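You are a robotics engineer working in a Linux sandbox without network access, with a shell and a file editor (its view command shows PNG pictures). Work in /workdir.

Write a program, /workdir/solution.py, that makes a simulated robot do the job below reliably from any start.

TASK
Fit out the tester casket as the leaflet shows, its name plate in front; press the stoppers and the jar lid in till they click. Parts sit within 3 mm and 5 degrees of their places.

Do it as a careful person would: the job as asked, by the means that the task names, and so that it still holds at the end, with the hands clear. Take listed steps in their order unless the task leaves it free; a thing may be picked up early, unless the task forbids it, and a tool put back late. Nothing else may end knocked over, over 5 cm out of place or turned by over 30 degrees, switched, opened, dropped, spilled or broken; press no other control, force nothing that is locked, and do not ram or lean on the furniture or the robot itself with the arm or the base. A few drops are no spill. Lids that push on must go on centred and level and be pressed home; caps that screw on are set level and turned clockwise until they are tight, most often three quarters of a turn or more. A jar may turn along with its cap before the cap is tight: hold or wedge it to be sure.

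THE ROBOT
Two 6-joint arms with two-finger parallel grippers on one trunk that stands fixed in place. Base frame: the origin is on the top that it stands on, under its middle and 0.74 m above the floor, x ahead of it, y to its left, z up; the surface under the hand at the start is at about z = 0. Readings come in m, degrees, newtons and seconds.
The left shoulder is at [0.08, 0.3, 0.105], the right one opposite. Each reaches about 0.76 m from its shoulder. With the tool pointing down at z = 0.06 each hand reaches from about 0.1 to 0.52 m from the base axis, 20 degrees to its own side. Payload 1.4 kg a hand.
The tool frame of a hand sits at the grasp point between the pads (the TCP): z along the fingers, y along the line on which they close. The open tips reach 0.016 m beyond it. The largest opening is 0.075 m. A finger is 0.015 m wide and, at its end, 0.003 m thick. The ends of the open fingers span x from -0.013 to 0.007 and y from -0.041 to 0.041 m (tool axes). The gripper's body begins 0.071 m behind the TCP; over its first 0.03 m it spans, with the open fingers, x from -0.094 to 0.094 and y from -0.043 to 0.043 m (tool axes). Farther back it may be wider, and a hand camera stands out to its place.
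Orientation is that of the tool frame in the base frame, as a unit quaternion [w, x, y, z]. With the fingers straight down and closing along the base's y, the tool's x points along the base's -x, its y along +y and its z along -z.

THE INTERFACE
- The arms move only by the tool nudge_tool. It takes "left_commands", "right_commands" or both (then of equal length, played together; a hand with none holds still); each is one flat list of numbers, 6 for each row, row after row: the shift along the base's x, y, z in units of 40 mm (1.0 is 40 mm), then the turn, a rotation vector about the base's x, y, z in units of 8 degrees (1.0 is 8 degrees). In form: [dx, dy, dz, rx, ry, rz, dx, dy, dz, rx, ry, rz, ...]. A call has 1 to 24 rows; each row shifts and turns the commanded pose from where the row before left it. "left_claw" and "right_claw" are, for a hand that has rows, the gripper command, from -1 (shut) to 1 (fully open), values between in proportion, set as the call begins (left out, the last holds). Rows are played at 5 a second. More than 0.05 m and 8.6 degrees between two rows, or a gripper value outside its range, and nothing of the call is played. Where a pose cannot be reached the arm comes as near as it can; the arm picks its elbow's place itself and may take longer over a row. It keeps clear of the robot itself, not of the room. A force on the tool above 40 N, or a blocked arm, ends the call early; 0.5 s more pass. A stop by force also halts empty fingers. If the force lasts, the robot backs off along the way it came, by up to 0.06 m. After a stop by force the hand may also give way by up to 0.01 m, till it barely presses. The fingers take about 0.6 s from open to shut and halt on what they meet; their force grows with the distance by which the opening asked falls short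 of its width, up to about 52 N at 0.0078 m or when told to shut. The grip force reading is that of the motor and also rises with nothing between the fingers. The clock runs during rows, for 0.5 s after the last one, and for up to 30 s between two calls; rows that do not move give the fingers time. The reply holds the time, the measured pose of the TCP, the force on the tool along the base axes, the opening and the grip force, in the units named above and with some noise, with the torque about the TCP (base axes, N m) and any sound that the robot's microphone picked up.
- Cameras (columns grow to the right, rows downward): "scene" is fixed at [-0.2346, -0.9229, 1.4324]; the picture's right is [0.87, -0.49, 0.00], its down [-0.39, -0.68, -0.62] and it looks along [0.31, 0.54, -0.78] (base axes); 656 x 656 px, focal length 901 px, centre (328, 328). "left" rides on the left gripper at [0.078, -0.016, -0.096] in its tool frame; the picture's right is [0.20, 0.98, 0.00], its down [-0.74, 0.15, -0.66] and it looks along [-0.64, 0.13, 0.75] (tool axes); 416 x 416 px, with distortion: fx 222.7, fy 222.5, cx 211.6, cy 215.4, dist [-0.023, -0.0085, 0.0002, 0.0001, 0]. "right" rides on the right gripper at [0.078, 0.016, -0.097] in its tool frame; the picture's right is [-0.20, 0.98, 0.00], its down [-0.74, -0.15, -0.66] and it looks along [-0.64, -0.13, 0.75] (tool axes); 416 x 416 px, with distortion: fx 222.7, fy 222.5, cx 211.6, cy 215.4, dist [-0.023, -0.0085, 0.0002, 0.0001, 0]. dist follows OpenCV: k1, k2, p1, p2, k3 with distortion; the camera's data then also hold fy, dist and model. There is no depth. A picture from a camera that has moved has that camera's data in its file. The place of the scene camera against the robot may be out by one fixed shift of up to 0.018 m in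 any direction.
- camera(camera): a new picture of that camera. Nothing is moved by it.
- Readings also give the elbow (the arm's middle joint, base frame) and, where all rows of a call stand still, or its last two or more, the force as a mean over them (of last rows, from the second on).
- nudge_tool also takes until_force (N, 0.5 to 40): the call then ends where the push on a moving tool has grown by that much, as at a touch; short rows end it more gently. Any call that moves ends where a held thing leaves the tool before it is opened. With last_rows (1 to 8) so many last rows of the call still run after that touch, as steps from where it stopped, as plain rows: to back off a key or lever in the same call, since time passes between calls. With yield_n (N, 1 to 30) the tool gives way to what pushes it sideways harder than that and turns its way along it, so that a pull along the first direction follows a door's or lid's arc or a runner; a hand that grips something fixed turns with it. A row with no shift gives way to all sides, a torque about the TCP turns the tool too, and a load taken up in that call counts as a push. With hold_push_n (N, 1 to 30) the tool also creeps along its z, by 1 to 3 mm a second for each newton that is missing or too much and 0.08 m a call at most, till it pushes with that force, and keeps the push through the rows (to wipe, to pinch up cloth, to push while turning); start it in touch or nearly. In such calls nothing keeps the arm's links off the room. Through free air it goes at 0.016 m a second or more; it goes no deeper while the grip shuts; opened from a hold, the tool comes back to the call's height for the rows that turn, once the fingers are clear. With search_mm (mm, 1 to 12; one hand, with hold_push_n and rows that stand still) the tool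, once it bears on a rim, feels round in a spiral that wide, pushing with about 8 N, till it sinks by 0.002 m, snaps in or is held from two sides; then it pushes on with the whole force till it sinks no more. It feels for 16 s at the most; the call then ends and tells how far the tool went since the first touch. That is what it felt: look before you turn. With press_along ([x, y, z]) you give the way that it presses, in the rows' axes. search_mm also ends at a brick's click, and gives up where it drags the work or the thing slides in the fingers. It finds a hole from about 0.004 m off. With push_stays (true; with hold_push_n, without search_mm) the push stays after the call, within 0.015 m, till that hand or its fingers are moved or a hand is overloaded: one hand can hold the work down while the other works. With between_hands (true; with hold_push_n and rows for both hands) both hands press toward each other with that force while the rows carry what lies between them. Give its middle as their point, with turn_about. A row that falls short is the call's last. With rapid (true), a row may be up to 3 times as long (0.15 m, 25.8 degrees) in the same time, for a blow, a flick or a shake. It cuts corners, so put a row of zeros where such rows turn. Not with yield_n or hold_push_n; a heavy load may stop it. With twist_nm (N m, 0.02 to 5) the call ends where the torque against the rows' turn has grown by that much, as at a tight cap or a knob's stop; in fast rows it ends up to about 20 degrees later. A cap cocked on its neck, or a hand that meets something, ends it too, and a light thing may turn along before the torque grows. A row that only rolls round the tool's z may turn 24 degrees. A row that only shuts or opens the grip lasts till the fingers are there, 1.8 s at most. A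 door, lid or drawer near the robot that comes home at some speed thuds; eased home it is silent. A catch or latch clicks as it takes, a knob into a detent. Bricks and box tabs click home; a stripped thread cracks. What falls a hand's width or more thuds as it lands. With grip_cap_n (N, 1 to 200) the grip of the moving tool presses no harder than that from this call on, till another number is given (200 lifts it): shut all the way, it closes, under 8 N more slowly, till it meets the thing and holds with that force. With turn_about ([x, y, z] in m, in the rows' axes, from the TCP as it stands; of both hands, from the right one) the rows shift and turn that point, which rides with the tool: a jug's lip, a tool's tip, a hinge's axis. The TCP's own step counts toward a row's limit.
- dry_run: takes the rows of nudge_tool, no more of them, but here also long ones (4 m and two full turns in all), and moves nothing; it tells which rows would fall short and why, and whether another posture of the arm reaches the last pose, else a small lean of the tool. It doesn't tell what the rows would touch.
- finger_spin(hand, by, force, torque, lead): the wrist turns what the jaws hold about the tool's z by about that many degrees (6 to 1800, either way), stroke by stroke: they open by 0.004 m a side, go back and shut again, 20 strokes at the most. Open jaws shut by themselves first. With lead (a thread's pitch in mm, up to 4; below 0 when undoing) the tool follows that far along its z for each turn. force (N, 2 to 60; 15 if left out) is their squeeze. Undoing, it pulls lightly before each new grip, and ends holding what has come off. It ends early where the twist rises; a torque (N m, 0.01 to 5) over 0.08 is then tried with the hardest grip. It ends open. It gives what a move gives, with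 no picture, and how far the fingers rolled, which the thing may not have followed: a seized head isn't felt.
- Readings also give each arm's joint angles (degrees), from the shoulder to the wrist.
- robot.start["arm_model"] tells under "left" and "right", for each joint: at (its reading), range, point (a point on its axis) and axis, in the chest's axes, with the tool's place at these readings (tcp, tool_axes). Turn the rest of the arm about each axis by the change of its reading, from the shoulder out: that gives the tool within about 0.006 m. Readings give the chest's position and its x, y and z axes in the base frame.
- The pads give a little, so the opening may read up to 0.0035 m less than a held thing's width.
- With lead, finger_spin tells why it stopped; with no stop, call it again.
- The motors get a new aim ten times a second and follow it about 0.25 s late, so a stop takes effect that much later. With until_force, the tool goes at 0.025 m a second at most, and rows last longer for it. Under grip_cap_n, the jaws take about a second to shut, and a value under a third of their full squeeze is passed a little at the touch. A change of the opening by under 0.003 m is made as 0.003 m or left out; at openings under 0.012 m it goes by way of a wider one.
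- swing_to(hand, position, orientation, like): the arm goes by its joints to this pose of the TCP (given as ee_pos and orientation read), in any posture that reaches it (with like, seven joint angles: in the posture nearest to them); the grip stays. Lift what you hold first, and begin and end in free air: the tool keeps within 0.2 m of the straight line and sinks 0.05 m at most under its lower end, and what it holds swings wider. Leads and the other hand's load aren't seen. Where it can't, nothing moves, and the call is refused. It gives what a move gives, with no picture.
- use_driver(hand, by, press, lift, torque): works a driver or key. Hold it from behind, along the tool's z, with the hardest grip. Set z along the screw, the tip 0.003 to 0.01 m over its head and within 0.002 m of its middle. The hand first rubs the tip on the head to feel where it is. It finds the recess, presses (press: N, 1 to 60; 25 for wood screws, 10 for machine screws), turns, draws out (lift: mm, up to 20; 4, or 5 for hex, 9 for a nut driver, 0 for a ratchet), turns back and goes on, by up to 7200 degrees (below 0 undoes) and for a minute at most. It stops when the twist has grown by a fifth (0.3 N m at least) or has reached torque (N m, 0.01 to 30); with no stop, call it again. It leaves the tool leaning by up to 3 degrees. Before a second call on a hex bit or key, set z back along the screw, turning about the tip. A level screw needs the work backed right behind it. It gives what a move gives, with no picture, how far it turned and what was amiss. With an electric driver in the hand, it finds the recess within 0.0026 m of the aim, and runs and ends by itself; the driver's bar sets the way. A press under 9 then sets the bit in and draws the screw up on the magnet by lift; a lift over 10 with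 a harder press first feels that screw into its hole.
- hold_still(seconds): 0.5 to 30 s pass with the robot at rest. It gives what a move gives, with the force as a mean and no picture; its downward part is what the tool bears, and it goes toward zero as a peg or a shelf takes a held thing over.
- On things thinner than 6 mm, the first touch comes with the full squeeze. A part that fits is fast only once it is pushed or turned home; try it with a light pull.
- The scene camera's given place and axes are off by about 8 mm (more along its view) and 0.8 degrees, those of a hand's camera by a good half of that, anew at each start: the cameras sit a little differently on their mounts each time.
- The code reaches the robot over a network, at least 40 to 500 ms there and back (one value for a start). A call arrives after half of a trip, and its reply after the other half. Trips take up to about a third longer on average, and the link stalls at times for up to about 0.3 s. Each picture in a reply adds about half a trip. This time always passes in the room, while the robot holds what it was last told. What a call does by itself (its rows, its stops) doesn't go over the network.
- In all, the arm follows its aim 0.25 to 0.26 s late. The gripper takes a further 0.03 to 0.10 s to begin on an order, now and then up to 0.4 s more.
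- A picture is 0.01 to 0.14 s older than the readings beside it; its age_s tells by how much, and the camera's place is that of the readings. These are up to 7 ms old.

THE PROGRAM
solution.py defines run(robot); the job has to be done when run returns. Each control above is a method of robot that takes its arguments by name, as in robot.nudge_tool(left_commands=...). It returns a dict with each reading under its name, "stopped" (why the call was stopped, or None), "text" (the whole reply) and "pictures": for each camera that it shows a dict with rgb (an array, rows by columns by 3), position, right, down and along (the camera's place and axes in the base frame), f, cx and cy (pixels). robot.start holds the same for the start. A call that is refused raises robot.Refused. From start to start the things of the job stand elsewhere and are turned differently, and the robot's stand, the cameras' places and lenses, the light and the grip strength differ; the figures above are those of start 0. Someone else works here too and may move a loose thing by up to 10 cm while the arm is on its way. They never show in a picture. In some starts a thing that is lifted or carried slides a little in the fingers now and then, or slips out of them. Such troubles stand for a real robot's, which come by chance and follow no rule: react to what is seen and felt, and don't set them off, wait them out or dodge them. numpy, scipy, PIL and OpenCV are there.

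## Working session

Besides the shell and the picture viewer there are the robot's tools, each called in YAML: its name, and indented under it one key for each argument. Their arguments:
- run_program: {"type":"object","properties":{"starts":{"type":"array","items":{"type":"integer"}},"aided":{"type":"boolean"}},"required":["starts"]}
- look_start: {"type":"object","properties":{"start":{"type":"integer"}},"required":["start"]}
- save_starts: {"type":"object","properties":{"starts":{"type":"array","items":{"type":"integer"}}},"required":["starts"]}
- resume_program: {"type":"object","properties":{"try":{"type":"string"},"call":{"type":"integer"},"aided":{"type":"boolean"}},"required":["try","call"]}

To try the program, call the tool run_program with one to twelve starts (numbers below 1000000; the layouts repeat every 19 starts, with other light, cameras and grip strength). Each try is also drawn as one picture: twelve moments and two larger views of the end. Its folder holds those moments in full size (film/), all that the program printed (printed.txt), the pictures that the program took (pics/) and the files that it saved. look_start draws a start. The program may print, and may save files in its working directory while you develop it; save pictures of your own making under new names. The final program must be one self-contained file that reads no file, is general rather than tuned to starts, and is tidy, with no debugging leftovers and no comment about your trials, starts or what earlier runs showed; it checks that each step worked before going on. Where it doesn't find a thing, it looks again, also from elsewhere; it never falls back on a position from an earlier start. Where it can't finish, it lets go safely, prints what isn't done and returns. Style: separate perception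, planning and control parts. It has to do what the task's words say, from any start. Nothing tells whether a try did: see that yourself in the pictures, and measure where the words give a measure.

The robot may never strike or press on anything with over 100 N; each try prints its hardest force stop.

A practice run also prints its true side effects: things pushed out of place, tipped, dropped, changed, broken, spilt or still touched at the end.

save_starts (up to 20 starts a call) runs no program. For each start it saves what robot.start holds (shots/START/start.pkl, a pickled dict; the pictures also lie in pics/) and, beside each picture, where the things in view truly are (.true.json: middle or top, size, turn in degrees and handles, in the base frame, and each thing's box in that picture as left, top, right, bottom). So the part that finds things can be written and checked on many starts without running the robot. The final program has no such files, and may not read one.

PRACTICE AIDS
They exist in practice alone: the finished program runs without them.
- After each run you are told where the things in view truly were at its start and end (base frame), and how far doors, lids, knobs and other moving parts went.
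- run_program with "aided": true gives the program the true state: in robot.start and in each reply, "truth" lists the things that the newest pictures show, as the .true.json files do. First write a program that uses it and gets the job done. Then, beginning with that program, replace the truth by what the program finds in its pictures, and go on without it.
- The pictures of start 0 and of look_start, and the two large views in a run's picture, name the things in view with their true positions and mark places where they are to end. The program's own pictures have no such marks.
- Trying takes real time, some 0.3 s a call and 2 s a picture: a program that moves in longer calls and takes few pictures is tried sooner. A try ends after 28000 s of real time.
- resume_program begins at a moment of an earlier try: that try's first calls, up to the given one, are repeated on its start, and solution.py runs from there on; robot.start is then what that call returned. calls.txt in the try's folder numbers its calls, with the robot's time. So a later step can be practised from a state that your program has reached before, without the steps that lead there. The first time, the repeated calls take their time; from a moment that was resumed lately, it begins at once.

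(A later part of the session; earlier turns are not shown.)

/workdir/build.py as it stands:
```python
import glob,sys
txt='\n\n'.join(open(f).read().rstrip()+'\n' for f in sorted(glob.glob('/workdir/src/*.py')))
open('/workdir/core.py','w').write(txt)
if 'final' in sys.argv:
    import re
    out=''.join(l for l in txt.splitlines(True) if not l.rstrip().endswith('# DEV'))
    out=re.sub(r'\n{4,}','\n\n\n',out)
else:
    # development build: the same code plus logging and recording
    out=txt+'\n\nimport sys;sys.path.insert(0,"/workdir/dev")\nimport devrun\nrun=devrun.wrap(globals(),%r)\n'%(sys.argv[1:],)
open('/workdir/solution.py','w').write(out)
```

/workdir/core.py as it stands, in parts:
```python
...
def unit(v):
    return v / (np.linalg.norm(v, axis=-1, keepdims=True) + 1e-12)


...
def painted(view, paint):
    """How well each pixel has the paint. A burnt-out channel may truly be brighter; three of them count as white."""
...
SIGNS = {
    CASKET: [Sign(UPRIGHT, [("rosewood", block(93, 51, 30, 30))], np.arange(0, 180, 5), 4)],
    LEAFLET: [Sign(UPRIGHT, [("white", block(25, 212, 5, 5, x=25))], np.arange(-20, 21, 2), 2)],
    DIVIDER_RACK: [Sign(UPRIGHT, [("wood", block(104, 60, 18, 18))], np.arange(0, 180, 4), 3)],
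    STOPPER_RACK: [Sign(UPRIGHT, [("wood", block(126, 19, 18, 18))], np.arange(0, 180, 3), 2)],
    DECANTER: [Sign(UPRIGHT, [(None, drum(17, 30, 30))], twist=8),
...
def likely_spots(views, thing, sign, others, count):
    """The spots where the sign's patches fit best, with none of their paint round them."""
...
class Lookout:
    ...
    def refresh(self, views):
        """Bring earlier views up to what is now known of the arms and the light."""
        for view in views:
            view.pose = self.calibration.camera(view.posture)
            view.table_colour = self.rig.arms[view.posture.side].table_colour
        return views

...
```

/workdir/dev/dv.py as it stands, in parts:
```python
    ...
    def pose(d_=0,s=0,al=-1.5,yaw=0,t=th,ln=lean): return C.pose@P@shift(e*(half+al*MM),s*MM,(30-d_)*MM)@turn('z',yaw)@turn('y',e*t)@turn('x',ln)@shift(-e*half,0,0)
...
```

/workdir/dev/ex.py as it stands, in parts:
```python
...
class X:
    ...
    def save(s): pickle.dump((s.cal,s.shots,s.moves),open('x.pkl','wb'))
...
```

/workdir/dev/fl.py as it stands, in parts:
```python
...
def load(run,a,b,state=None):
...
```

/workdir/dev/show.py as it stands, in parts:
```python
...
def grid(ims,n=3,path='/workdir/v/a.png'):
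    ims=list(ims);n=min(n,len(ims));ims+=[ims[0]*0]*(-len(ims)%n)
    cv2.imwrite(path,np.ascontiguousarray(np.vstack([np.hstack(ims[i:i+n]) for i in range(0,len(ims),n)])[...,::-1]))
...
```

run_program:
  starts: [186,187,188,189,190,191,192,193,194,195]

```text
start 186: the program ran to its end; ended at 1795 s after 1060 calls; force stops 0; side effects: none; picture: runs/036_start186/film.png
truly, at the start (base frame, m): tester casket middle [0.322, -0.029, 0.021], turned 178.0 degrees; long divider middle [0.426, -0.223, 0.022], turned -95.0 degrees; short divider middle [0.383, -0.167, 0.022], turned -95.0 degrees; short divider middle [0.374, -0.271, 0.022], turned -95.0 degrees; short divider middle [0.331, -0.215, 0.022], turned -95.0 degrees; red decanter middle [0.236, 0.395, 0.032], turned 99.0 degrees; green decanter middle [0.423, 0.28, 0.032], turned -54.0 degrees; blue decanter middle [0.343, 0.287, 0.032], turned 16.0 degrees; purple decanter middle [0.078, 0.05, 0.032], turned 49.0 degrees; yellow decanter middle [0.325, 0.145, 0.032], turned -136.0 degrees; white decanter middle [0.433, 0.172, 0.032], turned -156.0 degrees; oudh jar middle [0.442, 0.086, 0.028], turned -171.0 degrees; copper funnel middle [0.48, 0.389, 0.028], turned 105.0 degrees; decanter stopper middle [0.159, 0.05, 0.009], turned -29.0 degrees; decanter stopper middle [0.156, -0.354, 0.009], turned -174.0 degrees; decanter stopper middle [0.285, -0.449, 0.009], turned 73.0 degrees
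truly, at the end (base frame, m): tester casket middle [0.211, 0.001, 0.021], turned -90.0 degrees; long divider middle [0.211, 0.001, 0.025], turned -90.0 degrees; short divider middle [0.211, 0.001, 0.025], turned 180.0 degrees; short divider middle [0.211, 0.043, 0.025], turned 180.0 degrees; red decanter middle [0.231, 0.064, 0.042], turned -180.0 degrees; green decanter middle [0.232, 0.021, 0.042], turned -91.0 degrees; blue decanter middle [0.233, -0.021, 0.042], turned -90.0 degrees; purple decanter middle [0.189, 0.064, 0.042], turned 90.0 degrees; yellow decanter middle [0.189, 0.022, 0.042], turned 180.0 degrees; white decanter middle [0.191, -0.02, 0.042], turned 180.0 degrees; oudh jar middle [0.232, -0.063, 0.038], turned 133.0 degrees; copper funnel middle [0.189, -0.061, 0.038], turned 46.0 degrees; decanter stopper middle [0.231, 0.064, 0.079], turned 29.0 degrees; decanter stopper middle [0.189, 0.022, 0.079], turned -45.0 degrees; decanter stopper middle [0.191, -0.02, 0.079], turned -16.0 degrees; decanter stopper middle [0.189, 0.064, 0.079], turned 18.0 degrees
Done: the casket is fitted out, and the stoppers and the lid have clicked.

start 187: the program ran to its end; ended at 2323 s after 1070 calls; force stops 0; side effects: none; picture: runs/036_start187/film.png
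truly, at the start (base frame, m): tester casket middle [0.359, -0.093, 0.021], turned -172.0 degrees; long divider middle [0.414, -0.386, 0.022], turned -86.0 degrees; short divider middle [0.362, -0.338, 0.022], turned -86.0 degrees; short divider middle [0.369, -0.441, 0.022], turned -86.0 degrees; short divider middle [0.318, -0.393, 0.022], turned -86.0 degrees; red decanter middle [0.125, 0.168, 0.032], turned 173.0 degrees; green decanter middle [0.17, -0.082, 0.032], turned -42.0 degrees; blue decanter middle [0.443, 0.195, 0.032], turned 9.0 degrees; purple decanter middle [0.274, 0.235, 0.032], turned 131.0 degrees; yellow decanter middle [0.423, -0.194, 0.032], turned 0.0 degrees; white decanter middle [0.255, 0.102, 0.032], turned -47.0 degrees; oudh jar middle [0.383, 0.094, 0.028], turned -174.0 degrees; copper funnel middle [0.433, 0.298, 0.028], turned 19.0 degrees; decanter stopper middle [0.201, -0.014, 0.009], turned -122.0 degrees; decanter stopper middle [0.51, -0.396, 0.009], turned 52.0 degrees; decanter stopper middle [0.202, -0.172, 0.009], turned -31.0 degrees
truly, at the end (base frame, m): tester casket middle [0.212, 0.003, 0.021], turned -90.0 degrees; long divider middle [0.212, 0.003, 0.025], turned 90.0 degrees; short divider middle [0.212, 0.003, 0.025], turned 0.0 degrees; short divider middle [0.212, -0.039, 0.025], turned 0.0 degrees; short divider middle [0.212, 0.045, 0.025], turned 0.0 degrees; red decanter middle [0.232, 0.067, 0.042], turned 89.0 degrees; green decanter middle [0.233, 0.024, 0.042], turned -91.0 degrees; blue decanter middle [0.233, -0.018, 0.042], turned -91.0 degrees; purple decanter middle [0.191, 0.065, 0.042], turned 180.0 degrees; yellow decanter middle [0.191, 0.024, 0.042], turned -89.0 degrees; white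 decanter middle [0.19, -0.017, 0.042], turned 89.0 degrees; oudh jar middle [0.232, -0.06, 0.038], turned 10.0 degrees; copper funnel middle [0.191, -0.06, 0.038], turned -71.0 degrees; decanter stopper middle [0.19, -0.017, 0.079], turned -17.0 degrees; decanter stopper middle [0.232, 0.067, 0.079], turned 106.0 degrees; decanter stopper middle [0.191, 0.065, 0.079], turned 64.0 degrees
Done: the casket is fitted out, and the stoppers and the lid have clicked.

start 188: the program ran to its end; ended at 2135 s after 1122 calls; force stops 0; side effects: none; picture: runs/036_start188/film.png
truly, at the start (base frame, m): tester casket middle [0.35, 0.05, 0.021], turned -90.0 degrees; long divider middle [0.504, -0.231, 0.022], turned -96.0 degrees; short divider middle [0.461, -0.174, 0.022], turned -96.0 degrees; short divider middle [0.451, -0.278, 0.022], turned -96.0 degrees; short divider middle [0.408, -0.221, 0.022], turned -96.0 degrees; red decanter middle [0.229, 0.329, 0.032], turned -76.0 degrees; green decanter middle [0.541, 0.322, 0.032], turned 23.0 degrees; blue decanter middle [0.384, 0.209, 0.032], turned -159.0 degrees; purple decanter middle [0.308, 0.207, 0.032], turned -15.0 degrees; yellow decanter middle [0.245, 0.172, 0.032], turned 21.0 degrees; white decanter middle [0.363, 0.294, 0.032], turned 164.0 degrees; oudh jar middle [0.483, 0.194, 0.028], turned -143.0 degrees; copper funnel middle [0.475, 0.038, 0.028], turned 157.0 degrees; decanter stopper middle [0.268, -0.03, 0.009], turned 103.0 degrees; decanter stopper middle [0.234, -0.042, 0.009], turned 1.0 degrees; decanter stopper middle [0.187, 0.036, 0.009], turned -149.0 degrees
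truly, at the end (base frame, m): tester casket middle [0.206, 0.009, 0.021], turned -90.0 degrees; long divider middle [0.206, 0.009, 0.025], turned 90.0 degrees; short divider middle [0.206, -0.033, 0.025], turned 180.0 degrees; short divider middle [0.206, 0.051, 0.025], turned 180.0 degrees; short divider middle [0.206, 0.009, 0.025], turned 180.0 degrees; red decanter middle [0.226, 0.073, 0.042], turned -90.0 degrees; green decanter middle [0.226, 0.032, 0.042], turned -90.0 degrees; blue decanter middle [0.226, -0.011, 0.042], turned 90.0 degrees; purple decanter middle [0.186, 0.073, 0.042], turned 90.0 degrees; yellow decanter middle [0.185, 0.031, 0.042], turned -92.0 degrees; white decanter middle [0.186, -0.014, 0.042], turned 90.0 degrees; oudh jar middle [0.226, -0.055, 0.038], turned 24.0 degrees; copper funnel middle [0.185, -0.053, 0.038], turned 138.0 degrees; decanter stopper middle [0.226, 0.032, 0.079], turned 105.0 degrees; decanter stopper middle [0.186, 0.073, 0.079], turned 105.0 degrees; decanter stopper middle [0.186, -0.014, 0.079], turned -16.0 degrees
Done: the casket is fitted out, and the stoppers and the lid have clicked.

start 189: the program ran to its end; ended at 2000 s after 1089 calls; force stops 0; side effects: none; picture: runs/036_start189/film.png
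truly, at the start (base frame, m): tester casket middle [0.287, 0.125, 0.021], turned 15.0 degrees; long divider middle [0.465, -0.146, 0.022], turned -96.0 degrees; short divider middle [0.423, -0.089, 0.022], turned -96.0 degrees; short divider middle [0.412, -0.193, 0.022], turned -96.0 degrees; short divider middle [0.37, -0.136, 0.022], turned -96.0 degrees; red decanter middle [0.454, 0.02, 0.032], turned -132.0 degrees; green decanter middle [0.446, 0.172, 0.032], turned 108.0 degrees; blue decanter middle [0.309, 0.431, 0.032], turned 95.0 degrees; purple decanter middle [0.432, 0.268, 0.032], turned -107.0 degrees; white decanter middle [0.283, 0.293, 0.032], turned -31.0 degrees; oudh jar middle [0.206, 0.244, 0.028], turned -14.0 degrees; copper funnel middle [0.368, 0.338, 0.028], turned -56.0 degrees; decanter stopper middle [0.308, -0.067, 0.009], turned -173.0 degrees; decanter stopper middle [0.538, -0.259, 0.009], turned -39.0 degrees; decanter stopper middle [0.444, -0.353, 0.009], turned -134.0 degrees; decanter stopper middle [0.215, -0.108, 0.009], turned -93.0 degrees
truly, at the end (base frame, m): tester casket middle [0.207, -0.001, 0.021], turned -90.0 degrees; long divider middle [0.207, -0.001, 0.025], turned -90.0 degrees; short divider middle [0.207, -0.001, 0.025], turned -180.0 degrees; short divider middle [0.207, -0.044, 0.025], turned -180.0 degrees; red decanter middle [0.226, 0.063, 0.042], turned -180.0 degrees; green decanter middle [0.228, 0.021, 0.042], turned 0.0 degrees; blue decanter middle [0.227, -0.022, 0.042], turned -1.0 degrees; purple decanter middle [0.185, 0.063, 0.042], turned -180.0 degrees; yellow decanter middle [0.186, 0.02, 0.042], turned 1.0 degrees; white decanter middle [0.186, -0.024, 0.042], turned 180.0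 degrees; oudh jar middle [0.227, -0.065, 0.038], turned 33.0 degrees; copper funnel middle [0.185, -0.064, 0.038], turned 23.0 degrees; decanter stopper middle [0.227, -0.022, 0.079], turned -14.0 degrees; decanter stopper middle [0.186, 0.02, 0.079], turned -2.0 degrees; decanter stopper middle [0.226, 0.063, 0.079], turned 105.0 degrees; decanter stopper middle [0.186, -0.024, 0.079], turned -15.0 degrees
Done: the casket is fitted out, and the stoppers and the lid have clicked.

start 190: the program ran to its end; ended at 2212 s after 1151 calls; force stops 0; side effects: none; picture: runs/036_start190/film.png
truly, at the start (base frame, m): tester casket middle [0.413, -0.022, 0.021], turned -170.0 degrees; long divider middle [0.466, -0.212, 0.022], turned -91.0 degrees; short divider middle [0.419, -0.159, 0.022], turned -91.0 degrees; short divider middle [0.417, -0.263, 0.022], turned -91.0 degrees; short divider middle [0.37, -0.21, 0.022], turned -91.0 degrees; red decanter middle [0.261, 0.265, 0.032], turned 171.0 degrees; green decanter middle [0.188, 0.035, 0.032], turned -65.0 degrees; blue decanter middle [0.136, 0.414, 0.032], turned 81.0 degrees; purple decanter middle [0.409, 0.286, 0.032], turned 20.0 degrees; yellow decanter middle [0.479, 0.391, 0.032], turned -11.0 degrees; oudh jar middle [0.28, 0.184, 0.028], turned -172.0 degrees; copper funnel middle [0.39, 0.392, 0.028], turned -13.0 degrees; decanter stopper middle [0.432, 0.093, 0.009], turned 104.0 degrees; decanter stopper middle [0.252, -0.384, 0.009], turned -109.0 degrees; decanter stopper middle [0.197, -0.188, 0.009], turned 27.0 degrees; decanter stopper middle [0.317, -0.206, 0.026], turned 70.0 degrees
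truly, at the end (base frame, m): tester casket middle [0.208, -0.004, 0.021], turned -90.0 degrees; long divider middle [0.207, -0.004, 0.025], turned 90.0 degrees; short divider middle [0.207, -0.004, 0.025], turned 180.0 degrees; short divider middle [0.208, 0.039, 0.025], turned 180.0 degrees; short divider middle [0.207, -0.046, 0.025], turned 180.0 degrees; red decanter middle [0.228, 0.058, 0.042], turned 89.0 degrees; green decanter middle [0.227, 0.018, 0.042], turned 180.0 degrees; blue decanter middle [0.227, -0.024, 0.042], turned -1.0 degrees; purple decanter middle [0.186, 0.06, 0.042], turned 0.0 degrees; yellow decanter middle [0.186, 0.019, 0.042], turned -90.0 degrees; white decanter middle [0.185, -0.026, 0.042], turned -90.0 degrees; oudh jar middle [0.228, -0.065, 0.038], turned -159.0 degrees; copper funnel middle [0.186, -0.067, 0.038], turned 39.0 degrees; decanter stopper middle [0.227, 0.018, 0.079], turned 105.0 degrees; decanter stopper middle [0.228, 0.058, 0.079], turned 104.0 degrees; decanter stopper middle [0.227, -0.024, 0.079], turned -12.0 degrees
Done: the casket is fitted out, and the stoppers and the lid have clicked.

start 191: the program ran to its end; ended at 1885 s after 1113 calls; force stops 0; side effects: none; picture: runs/036_start191/film.png
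truly, at the start (base frame, m): tester casket middle [0.213, -0.003, 0.021], turned -70.0 degrees; long divider middle [0.427, -0.303, 0.022], turned -91.0 degrees; short divider middle [0.379, -0.251, 0.022], turned -91.0 degrees; short divider middle [0.378, -0.355, 0.022], turned -91.0 degrees; short divider middle [0.331, -0.302, 0.022], turned -91.0 degrees; red decanter middle [0.375, 0.001, 0.032], turned -59.0 degrees; green decanter middle [0.029, 0.096, 0.032], turned -15.0 degrees; purple decanter middle [0.339, 0.073, 0.032], turned -56.0 degrees; yellow decanter middle [0.475, 0.265, 0.032], turned 46.0 degrees; white decanter middle [0.237, 0.279, 0.032], turned -128.0 degrees; oudh jar middle [0.405, -0.067, 0.028], turned -14.0 degrees; copper funnel middle [0.528, 0.186, 0.028], turned 101.0 degrees; decanter stopper middle [0.341, -0.113, 0.009], turned -179.0 degrees; decanter stopper middle [0.342, -0.077, 0.009], turned -126.0 degrees; decanter stopper middle [0.167, -0.346, 0.009], turned -39.0 degrees; decanter stopper middle [0.279, -0.306, 0.009], turned -25.0 degrees
truly, at the end (base frame, m): tester casket middle [0.208, -0.001, 0.021], turned -90.0 degrees; long divider middle [0.207, -0.001, 0.025], turned -90.0 degrees; short divider middle [0.207, -0.001, 0.025], turned 180.0 degrees; short divider middle [0.208, 0.041, 0.025], turned 0.0 degrees; short divider middle [0.207, -0.043, 0.025], turned 0.0 degrees; red decanter middle [0.228, 0.063, 0.042], turned 0.0 degrees; green decanter middle [0.227, 0.02, 0.042], turned 0.0 degrees; blue decanter middle [0.229, -0.02, 0.042], turned -90.0 degrees; purple decanter middle [0.186, 0.063, 0.042], turned 0.0 degrees; yellow decanter middle [0.186, 0.021, 0.042], turned -179.0 degrees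; white decanter middle [0.186, -0.022, 0.042], turned 89.0 degrees; oudh jar middle [0.229, -0.064, 0.038], turned -129.0 degrees; copper funnel middle [0.185, -0.062, 0.038], turned 49.0 degrees; decanter stopper middle [0.229, -0.02, 0.079], turned 0.0 degrees; decanter stopper middle [0.186, 0.021, 0.079], turned 73.0 degrees; decanter stopper middle [0.228, 0.063, 0.079], turned 46.0 degrees
Done: the casket is fitted out, and the stoppers and the lid have clicked.

start 192: the program ran to its end; ended at 2036 s after 1108 calls; force stops 0; side effects: none; picture: runs/036_start192/film.png
truly, at the start (base frame, m): tester casket middle [0.3, -0.229, 0.021], turned 2.0 degrees; long divider middle [0.477, -0.408, 0.022], turned -90.0 degrees; short divider middle [0.429, -0.356, 0.022], turned -90.0 degrees; short divider middle [0.43, -0.46, 0.022], turned -90.0 degrees; short divider middle [0.381, -0.409, 0.022], turned -90.0 degrees; red decanter middle [0.503, 0.226, 0.032], turned 59.0 degrees; green decanter middle [0.355, 0.252, 0.032], turned 107.0 degrees; blue decanter middle [0.161, 0.11, 0.032], turned -57.0 degrees; purple decanter middle [0.281, 0.084, 0.032], turned 170.0 degrees; yellow decanter middle [0.141, -0.11, 0.032], turned -26.0 degrees; white decanter middle [0.371, 0.036, 0.032], turned -66.0 degrees; oudh jar middle [0.295, 0.162, 0.028], turned 109.0 degrees; copper funnel middle [0.357, -0.066, 0.028], turned -66.0 degrees; decanter stopper middle [0.45, -0.208, 0.009], turned -119.0 degrees; decanter stopper middle [0.319, -0.452, 0.009], turned -124.0 degrees; decanter stopper middle [0.514, -0.194, 0.009], turned -68.0 degrees
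truly, at the end (base frame, m): tester casket middle [0.211, 0.009, 0.021], turned -90.0 degrees; long divider middle [0.21, 0.009, 0.025], turned -90.0 degrees; short divider middle [0.21, 0.009, 0.025], turned 0.0 degrees; short divider middle [0.211, 0.051, 0.025], turned 0.0 degrees; short divider middle [0.21, -0.033, 0.025], turned 0.0 degrees; red decanter middle [0.231, 0.073, 0.042], turned 0.0 degrees; green decanter middle [0.231, 0.03, 0.042], turned -1.0 degrees; blue decanter middle [0.23, -0.01, 0.042], turned -180.0 degrees; purple decanter middle [0.189, 0.073, 0.042], turned 0.0 degrees; yellow decanter middle [0.189, 0.03, 0.042], turned 87.0 degrees; white decanter middle [0.189, -0.01, 0.042], turned -91.0 degrees; oudh jar middle [0.231, -0.053, 0.038], turned 112.0 degrees; copper funnel middle [0.189, -0.054, 0.038], turned -4.0 degrees; decanter stopper middle [0.231, 0.072, 0.079], turned 120.0 degrees; decanter stopper middle [0.23, -0.01, 0.079], turned -105.0 degrees; decanter stopper middle [0.189, -0.01, 0.079], turned -9.0 degrees
Done: the casket is fitted out, and the stoppers and the lid have clicked.

start 193: the program ran to its end; ended at 883 s after 465 calls; force stops 0; side effects: none; picture: runs/036_start193/film.png
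truly, at the start (base frame, m): tester casket middle [0.382, -0.054, 0.021], turned -35.0 degrees; long divider middle [0.481, -0.316, 0.022], turned -92.0 degrees; short divider middle [0.434, -0.262, 0.022], turned -92.0 degrees; short divider middle [0.431, -0.366, 0.022], turned -92.0 degrees; short divider middle [0.385, -0.313, 0.022], turned -92.0 degrees; red decanter middle [0.546, 0.355, 0.032], turned 32.0 degrees; blue decanter middle [0.201, -0.014, 0.032], turned -136.0 degrees; purple decanter middle [0.288, 0.202, 0.032], turned -165.0 degrees; yellow decanter middle [0.323, 0.118, 0.032], turned 103.0 degrees; white decanter middle [0.143, 0.11, 0.032], turned -49.0 degrees; oudh jar middle [0.442, 0.227, 0.028], turned -165.0 degrees; copper funnel middle [0.226, 0.179, 0.028], turned -137.0 degrees; decanter stopper middle [0.545, -0.292, 0.009], turned 104.0 degrees; decanter stopper middle [0.218, -0.306, 0.009], turned -102.0 degrees; decanter stopper middle [0.298, -0.515, 0.009], turned 64.0 degrees; decanter stopper middle [0.417, -0.476, 0.009], turned -152.0 degrees
truly, at the end (base frame, m): tester casket middle [0.207, -0.019, 0.021], turned -90.0 degrees; long divider middle [0.481, -0.316, 0.022], turned -92.0 degrees; short divider middle [0.434, -0.262, 0.022], turned -92.0 degrees; short divider middle [0.431, -0.366, 0.022], turned -92.0 degrees; short divider middle [0.385, -0.313, 0.022], turned -92.0 degrees; red decanter middle [0.546, 0.355, 0.032], turned 32.0 degrees; green decanter middle [0.243, -0.19, 0.032], turned 82.0 degrees; blue decanter middle [0.113, -0.088, 0.032], turned -150.0 degrees; purple decanter middle [0.288, 0.202, 0.032], turned -165.0 degrees; yellow decanter middle [0.323, 0.118, 0.032], turned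 103.0 degrees; white decanter middle [0.143, 0.11, 0.032], turned -49.0 degrees; oudh jar middle [0.442, 0.227, 0.028], turned -165.0 degrees; copper funnel middle [0.226, 0.179, 0.028], turned -137.0 degrees; decanter stopper middle [0.545, -0.292, 0.009], turned 104.0 degrees; decanter stopper middle [0.218, -0.306, 0.009], turned -102.0 degrees; decanter stopper middle [0.298, -0.515, 0.009], turned 64.0 degrees
Stopped: no way to carry the long divider. Not done: long divider, short divider, short divider, short divider, funnel, jar, blue decanter, green decanter, red decanter, white decanter, yellow decanter, purple decanter, stopper of the white decanter, stopper of the yellow decanter, stopper of the purple decanter, stopper of the blue decanter, stopper of the green decanter, stopper of the red decanter, lid of the jar.

start 194: the program ran to its end; ended at 2231 s after 1116 calls; force stops 0; side effects: none; picture: runs/036_start194/film.png
truly, at the start (base frame, m): tester casket middle [0.41, -0.071, 0.021], turned 17.0 degrees; long divider middle [0.473, -0.31, 0.022], turned -90.0 degrees; short divider middle [0.425, -0.258, 0.022], turned -90.0 degrees; short divider middle [0.425, -0.362, 0.022], turned -90.0 degrees; short divider middle [0.377, -0.31, 0.022], turned -90.0 degrees; red decanter middle [0.339, 0.115, 0.032], turned -127.0 degrees; green decanter middle [0.333, 0.047, 0.032], turned 129.0 degrees; blue decanter middle [0.447, 0.121, 0.032], turned -122.0 degrees; purple decanter middle [0.442, 0.284, 0.032], turned 51.0 degrees; yellow decanter middle [0.54, 0.214, 0.032], turned -43.0 degrees; white decanter middle [0.187, 0.041, 0.032], turned 169.0 degrees; oudh jar middle [0.116, 0.037, 0.028], turned -32.0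 degrees; decanter stopper middle [0.395, -0.177, 0.009], turned -13.0 degrees; decanter stopper middle [0.21, -0.3, 0.009], turned 156.0 degrees; decanter stopper middle [0.342, -0.314, 0.009], turned -105.0 degrees; decanter stopper middle [0.276, -0.153, 0.009], turned 64.0 degrees
truly, at the end (base frame, m): tester casket middle [0.213, 0.0, 0.021], turned -91.0 degrees; long divider middle [0.212, 0.0, 0.025], turned -91.0 degrees; short divider middle [0.213, 0.042, 0.025], turned 179.0 degrees; short divider middle [0.212, 0.0, 0.025], turned -1.0 degrees; short divider middle [0.212, -0.042, 0.025], turned -1.0 degrees; red decanter middle [0.233, 0.064, 0.042], turned -91.0 degrees; green decanter middle [0.232, 0.023, 0.042], turned 179.0 degrees; blue decanter middle [0.234, -0.02, 0.042], turned 177.0 degrees; purple decanter middle [0.192, 0.064, 0.042], turned 179.0 degrees; yellow decanter middle [0.192, 0.022, 0.042], turned -91.0 degrees; white decanter middle [0.191, -0.02, 0.042], turned -91.0 degrees; oudh jar middle [0.234, -0.063, 0.038], turned 165.0 degrees; copper funnel middle [0.19, -0.062, 0.038], turned 74.0 degrees; decanter stopper middle [0.192, 0.022, 0.079], turned 30.0 degrees; decanter stopper middle [0.191, -0.02, 0.079], turned -19.0 degrees; decanter stopper middle [0.192, 0.064, 0.079], turned 15.0 degrees
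Done: the casket is fitted out, and the stoppers and the lid have clicked.

start 195: the program ran to its end; ended at 2064 s after 1144 calls; force stops 0; side effects: none; picture: runs/036_start195/film.png
truly, at the start (base frame, m): tester casket middle [0.406, 0.095, 0.021], turned 2.0 degrees; long divider middle [0.504, -0.123, 0.022], turned -92.0 degrees; short divider middle [0.458, -0.07, 0.022], turned -92.0 degrees; short divider middle [0.454, -0.174, 0.022], turned -92.0 degrees; short divider middle [0.408, -0.12, 0.022], turned -92.0 degrees; red decanter middle [0.596, 0.489, 0.032], turned 110.0 degrees; blue decanter middle [0.375, 0.454, 0.032], turned 127.0 degrees; purple decanter middle [0.165, 0.397, 0.032], turned -24.0 degrees; yellow decanter middle [0.333, 0.219, 0.032], turned 34.0 degrees; white decanter middle [0.293, 0.487, 0.032], turned -112.0 degrees; oudh jar middle [0.301, 0.318, 0.028], turned 74.0 degrees; copper funnel middle [0.413, 0.297, 0.028], turned 83.0 degrees; decanter stopper middle [0.378, -0.266, 0.009], turned 85.0 degrees; decanter stopper middle [0.494, 0.183, 0.009], turned -113.0 degrees; decanter stopper middle [0.287, -0.291, 0.009], turned -2.0 degrees; decanter stopper middle [0.213, -0.043, 0.009], turned 160.0 degrees
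truly, at the end (base frame, m): tester casket middle [0.206, -0.003, 0.021], turned -90.0 degrees; long divider middle [0.206, -0.003, 0.025], turned -90.0 degrees; short divider middle [0.206, -0.002, 0.025], turned 180.0 degrees; short divider middle [0.206, -0.044, 0.025], turned 180.0 degrees; short divider middle [0.206, 0.04, 0.025], turned 180.0 degrees; red decanter middle [0.226, 0.061, 0.042], turned -1.0 degrees; green decanter middle [0.226, 0.02, 0.042], turned -180.0 degrees; blue decanter middle [0.226, -0.022, 0.042], turned -91.0 degrees; purple decanter middle [0.185, 0.06, 0.042], turned 180.0 degrees; yellow decanter middle [0.185, 0.019, 0.042], turned 0.0 degrees; white decanter middle [0.184, -0.023, 0.042], turned 90.0 degrees; oudh jar middle [0.227, -0.064, 0.038], turned -104.0 degrees; copper funnel middle [0.184, -0.064, 0.038], turned 175.0 degrees; decanter stopper middle [0.185, 0.06, 0.08], turned -31.0 degrees; decanter stopper middle [0.226, 0.02, 0.079], turned 16.0 degrees; decanter stopper middle [0.226, 0.061, 0.079], turned 63.0 degrees
Done: the casket is fitted out, and the stoppers and the lid have clicked.
```

```bash
cd /workdir && ls runs/036_start193/pics/*.png | wc -l && sed -n '130,230p' runs/036_start193/calls.txt | awk '{printf "%s:%s ",$1,substr($4,1,3)}'; echo; cat runs/036_start193/pics/002_left.json | head -c 900; python3 -c "
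from PIL import Image
im=Image.open('runs/036_start193/film.png');w,h=im.size
im.resize((w*1000//max(w,h),h*1000//max(w,h))).save('v/a.png')"
```

```text
181
130:nud 131:cam 132:nud 133:cam 134:nud 135:cam 136:nud 137:cam 138:nud 139:nud 140:cam 141:nud 142:nud 143:cam 144:nud 145:nud 146:swi 147:cam 148:nud 149:nud 150:nud 151:nud 152:nud 153:nud 154:nud 155:swi 156:cam 157:nud 158:nud 159:nud 160:nud 161:nud 162:nud 163:nud 164:nud 165:nud 166:cam 167:nud 168:nud 169:swi 170:cam 171:nud 172:nud 173:nud 174:nud 175:nud 176:nud 177:nud 178:nud 179:swi 180:cam 181:nud 182:nud 183:nud 184:nud 185:nud 186:nud 187:nud 188:cam 189:nud 190:cam 191:nud 192:nud 193:cam 194:nud 195:cam 196:nud 197:cam 198:nud 199:nud 200:nud 201:cam 202:nud 203:cam 204:nud 205:nud 206:cam 207:nud 208:nud 209:cam 210:nud 211:cam 212:nud 213:cam 214:nud 215:nud 216:cam 217:nud 218:cam 219:nud 220:cam 221:nud 222:cam 223:nud 224:nud 225:nud 226:nud 227:nud 228:nud 229:cam 230:nud 
{"position": [0.319, 0.2806, 0.2198], "right": [-0.2045, 0.9789, -0.0033], "down": [0.7416, 0.1572, 0.6521], "along": [0.6388, 0.131, -0.7581], "f": 222.7, "cx": 211.6, "cy": 215.4, "fy": 222.5, "dist": [-0.023, -0.0085, 0.0002, 0.0001, 0], "model": "radial", "age_s": 0.105}
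```

View /workdir/v/a.png

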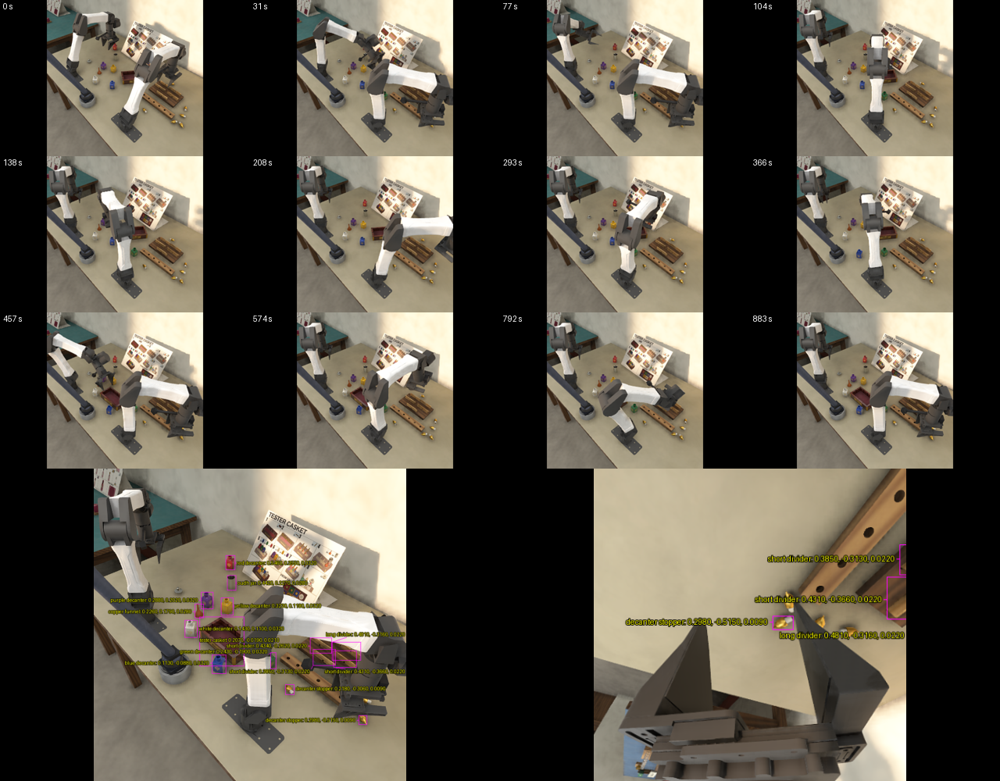

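```bash
cd /workdir && python3 build.py && tail -1 solution.py
```

```text
run=devrun.wrap(globals(),[])
```

run_program:
  starts: [193]
  aided: true

```text
start 193: the program ran to its end; ended at 874 s after 470 calls; force stops 0; side effects: none; picture: runs/037_start193/film.png
truly, at the start (base frame, m): tester casket middle [0.382, -0.054, 0.021], turned -35.0 degrees; long divider middle [0.481, -0.316, 0.022], turned -92.0 degrees; short divider middle [0.434, -0.262, 0.022], turned -92.0 degrees; short divider middle [0.431, -0.366, 0.022], turned -92.0 degrees; short divider middle [0.385, -0.313, 0.022], turned -92.0 degrees; red decanter middle [0.546, 0.355, 0.032], turned 32.0 degrees; blue decanter middle [0.201, -0.014, 0.032], turned -136.0 degrees; purple decanter middle [0.288, 0.202, 0.032], turned -165.0 degrees; yellow decanter middle [0.323, 0.118, 0.032], turned 103.0 degrees; white decanter middle [0.143, 0.11, 0.032], turned -49.0 degrees; oudh jar middle [0.442, 0.227, 0.028], turned -165.0 degrees; copper funnel middle [0.226, 0.179, 0.028], turned -137.0 degrees; decanter stopper middle [0.545, -0.292, 0.009], turned 104.0 degrees; decanter stopper middle [0.218, -0.306, 0.009], turned -102.0 degrees; decanter stopper middle [0.298, -0.515, 0.009], turned 64.0 degrees; decanter stopper middle [0.417, -0.476, 0.009], turned -152.0 degrees
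truly, at the end (base frame, m): tester casket middle [0.208, -0.021, 0.021], turned -90.0 degrees; long divider middle [0.481, -0.316, 0.022], turned -92.0 degrees; short divider middle [0.434, -0.262, 0.022], turned -92.0 degrees; short divider middle [0.431, -0.366, 0.022], turned -92.0 degrees; short divider middle [0.385, -0.313, 0.022], turned -92.0 degrees; red decanter middle [0.546, 0.355, 0.032], turned 32.0 degrees; green decanter middle [0.243, -0.19, 0.032], turned 82.0 degrees; blue decanter middle [0.113, -0.089, 0.032], turned -150.0 degrees; purple decanter middle [0.288, 0.202, 0.032], turned -165.0 degrees; yellow decanter middle [0.323, 0.118, 0.032], turned 103.0 degrees; white decanter middle [0.143, 0.11, 0.032], turned -49.0 degrees; oudh jar middle [0.442, 0.227, 0.028], turned -165.0 degrees; copper funnel middle [0.226, 0.179, 0.028], turned -137.0 degrees; decanter stopper middle [0.545, -0.292, 0.009], turned 104.0 degrees; decanter stopper middle [0.218, -0.306, 0.009], turned -102.0 degrees; decanter stopper middle [0.298, -0.515, 0.009], turned 64.0 degrees
Stopped: no way to carry the long divider. Not done: long divider, short divider, short divider, short divider, funnel, jar, blue decanter, green decanter, red decanter, white decanter, yellow decanter, purple decanter, stopper of the white decanter, stopper of the yellow decanter, stopper of the purple decanter, stopper of the blue decanter, stopper of the green decanter, stopper of the red decanter, lid of the jar.
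219 LOST long divider [0.481 -0.317 0.007]
229 FOUND long divider [0.482 -0.315 0.022] [0.0 0.0 1.0] False |T [0.481 -0.316 0.022] -92 0
231 TROUBLE no way to carry the long divider
calls 470 t 874 cpu 127
```

```bash
cd /workdir && cp dev/final_036.py solution.py && grep -E " find (leaflet|divider rack|stopper rack|long)" runs/037_start193/log.txt | head -30; ls runs/037_start193/state*; cat dev/fl.py; cat dev/pics.py
```

```text
74 find divider rack [0.433 -0.316] 88.36 0.90 0.82
74 find divider rack [0.390 -0.360] -0.70 0.44 0.45
74 find divider rack [0.387 -0.270] 178.78 0.42 0.52
74 find divider rack [0.264 -0.308] 90.20 0.30 0.48
74 find stopper rack [0.305 -0.331] 90.12 0.85 0.88
74 find long divider [0.481 -0.317] -91.96 0.67 0.92
74 find long divider [0.382 -0.055] 144.70 0.30 0.00
229 find long divider [0.482 -0.315] -91.65 0.93 0.66
229 find long divider [0.208 -0.021] -89.99 0.30 0.00
243 find long divider [0.481 -0.316] -91.74 0.30 0.98
243 find long divider [0.208 -0.021] -89.99 0.30 0.00
255 find long divider [0.480 -0.317] -91.97 0.30 0.99
255 find long divider [0.208 -0.021] -89.99 0.30 0.00
269 find long divider [0.481 -0.318] -91.92 0.30 0.98
269 find long divider [0.208 -0.021] -89.99 0.30 0.00
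281 find long divider [0.481 -0.316] -91.88 0.30 0.97
281 find long divider [0.208 -0.021] -89.99 0.30 0.00
293 find long divider [0.480 -0.316] -91.73 0.30 0.94
293 find long divider [0.208 -0.021] -89.99 0.30 0.00
307 find long divider [0.481 -0.318] -91.93 0.30 0.97
307 find long divider [0.208 -0.021] -89.99 0.30 0.00
319 find long divider [0.481 -0.316] -91.85 0.30 0.96
319 find long divider [0.208 -0.021] -89.99 0.30 0.00
331 find long divider [0.481 -0.316] -91.83 0.30 0.97
331 find long divider [0.208 -0.021] -89.99 0.30 0.00
343 find long divider [0.480 -0.316] -91.88 0.30 0.97
343 find long divider [0.208 -0.021] -89.99 0.30 0.00
357 find long divider [0.481 -0.318] -91.91 0.30 0.98
357 find long divider [0.208 -0.021] -89.99 0.30 0.00
369 find long divider [0.481 -0.317] -91.74 0.30 0.96
runs/037_start193/state0148.pkl
runs/037_start193/state0219.pkl
runs/037_start193/state0233.pkl
runs/037_start193/state0245.pkl
runs/037_start193/state0257.pkl
runs/037_start193/state0271.pkl
runs/037_start193/state0283.pkl
runs/037_start193/state0295.pkl
runs/037_start193/state0309.pkl
runs/037_start193/state0321.pkl
runs/037_start193/state0333.pkl
runs/037_start193/state0345.pkl
runs/037_start193/state0359.pkl
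runs/037_start193/state0371.pkl
runs/037_start193/state0383.pkl
runs/037_start193/state0395.pkl
runs/037_start193/state0407.pkl
runs/037_start193/state0421.pkl
runs/037_start193/state0433.pkl
runs/037_start193/state0447.pkl
runs/037_start193/state0459.pkl
"""helpers: load(run, a, b) -> (job state before call a, views between the calls) with the current core"""
import sys,os,glob,time;sys.path[:0]=['/workdir','/workdir/dev']
import numpy as np,rec,devrun,core as C
from show import grid,crop
np.set_printoptions(precision=2,suppress=True,linewidth=200)
C.note=lambda *a:print(' '.join(map(devrun.fmt,a)))
import functools
Replay=functools.lru_cache(1)(rec.Replay)
def load(run,a,b,state=None):
    r=Replay(run);st=sorted(p for p in glob.glob(f'/workdir/runs/{run}/state*.pkl') if int(p[-8:-4])<=(state or a))[-1]
    job,_=devrun.restore(vars(C),r,st.split('/runs/')[1]);views=[];truth=None
    for i in range(1,b+1):
        n,kw,rep=r.log[i];truth=rep.get('truth') or truth
        if n=='camera' and i>=a:
            r.n=i-1;arm=job.rig.arms[kw['camera']];arm.force=0;v=arm.look();v.n=i;views.append(v)
        elif i>=a-8 and n!='camera':
            for arm in job.rig.arms.values(): arm._take(rep)
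    return job,views,truth
def draw(views,thing,others,n=4,size=220):
    return [crop(v,[(v.project(C.apply(thing.pose,C.model_of(v,thing,others)(thing.pose)[:,:3])),(0,255,0))],size,str(v.n)) for v in C.best_views(views,thing,others,n)]
"""pics.py RUN a b [step] [cols] [size]: the program's pictures between two calls into v/a.png"""
import sys,os;sys.path[:0]=['/workdir','/workdir/dev']
import rec,numpy as np,cv2
from show import grid
if os.path.exists('/workdir/v/a.png'): os.remove('/workdir/v/a.png')
L=rec.load(sys.argv[1]);a,b=int(sys.argv[2]),int(sys.argv[3]);st,n,S=[int(x) for x in (sys.argv[4:]+['1','4','300'][len(sys.argv)-4:])];ims=[]
for i in range(a,min(b+1,len(L))):
    for k,p in (rec.unpack(L[i][2]).get('pictures') or {}).items():
        if L[i][0]=='camera':
            im=cv2.resize(np.ascontiguousarray(p['rgb'][::-1,::-1]),(S,S),interpolation=cv2.INTER_AREA if S<416 else cv2.INTER_CUBIC);cv2.putText(im,f'{i} {k}',(3,13),0,.45,(0,0,255),1);ims.append(im)
grid(ims[::st],n)
```

```bash
cd /workdir && export OMP_NUM_THREADS=1 OPENBLAS_NUM_THREADS=1 && cat > dev/lf.py <<'EOF'
from fl import *
import cv2
job,views,truth=load('037_start193',1,74,148)
print(job.bench.leaflet.pose,[t.name for t in job.bench.missing],[a.table_colour for a in job.rig.arms.values()])
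V=[v for v in views if (v.pose[:3,2]@C.unit(np.array([.55,0,0])-v.eye)>0.6)]
print([v.n for v in views],[v.n for v in V])
job.lookout.refresh(views)
print(C.likely_spots(views,job.bench.leaflet,C.SIGNS[C.LEAFLET][0],[],4))
sel=[v for v in views if v.n in map(int,sys.argv[1:])] or V[::max(1,len(V)//4)][:4]
ims=[cv2.resize(v.rgb[::-1,::-1].copy(),(260,260),interpolation=cv2.INTER_AREA) for v in sel]+[cv2.resize(np.repeat((255*C.painted(v,'white')[::-1,::-1,None]).astype(np.uint8),3,2),(260,260),interpolation=cv2.INTER_AREA) for v in sel]
print([v.n for v in sel]);grid(ims,len(sel))
EOF
cd dev && python3 lf.py
```

```text
None ['leaflet'] [array([142.85, 134.33, 110.21], dtype=float32), array([128.01, 121.87, 105.91], dtype=float32)]
[2, 3, 6, 9, 12, 15, 17, 19, 21, 23, 26, 29, 31, 33, 35, 37, 39, 42, 45, 48, 51, 53, 55, 57, 59, 61, 63, 66, 68, 70, 72, 74] [2, 3, 6, 12, 15, 17, 21, 23, 26, 37, 39, 42, 45, 48, 51, 53, 55, 57, 59, 61, 63, 72, 74]
[(np.float32(0.19166413), array([[ 0.98, -0.17,  0.  ,  0.01],
       [ 0.17,  0.98,  0.  , -0.21],
       [ 0.  ,  0.  ,  1.  ,  0.  ],
       [ 0.  ,  0.  ,  0.  ,  1.  ]])), (np.float32(0.1756389), array([[ 1.  ,  0.  ,  0.  ,  0.03],
       [ 0.  ,  1.  ,  0.  , -0.19],
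       [ 0.  ,  0.  ,  1.  ,  0.  ],
       [ 0.  ,  0.  ,  0.  ,  1.  ]])), (np.float32(0.17559145), array([[ 1.  ,  0.07,  0.  ,  0.64],
       [-0.07,  1.  ,  0.  ,  0.05],
       [ 0.  ,  0.  ,  1.  ,  0.  ],
       [ 0.  ,  0.  ,  0.  ,  1.  ]])), (np.float32(0.17319478), array([[ 1.  , -0.03,  0.  ,  0.03],
       [ 0.03,  1.  ,  0.  , -0.3 ],
       [ 0.  ,  0.  ,  1.  ,  0.  ],
       [ 0.  ,  0.  ,  0.  ,  1.  ]]))]
[2, 17, 39, 53]
```

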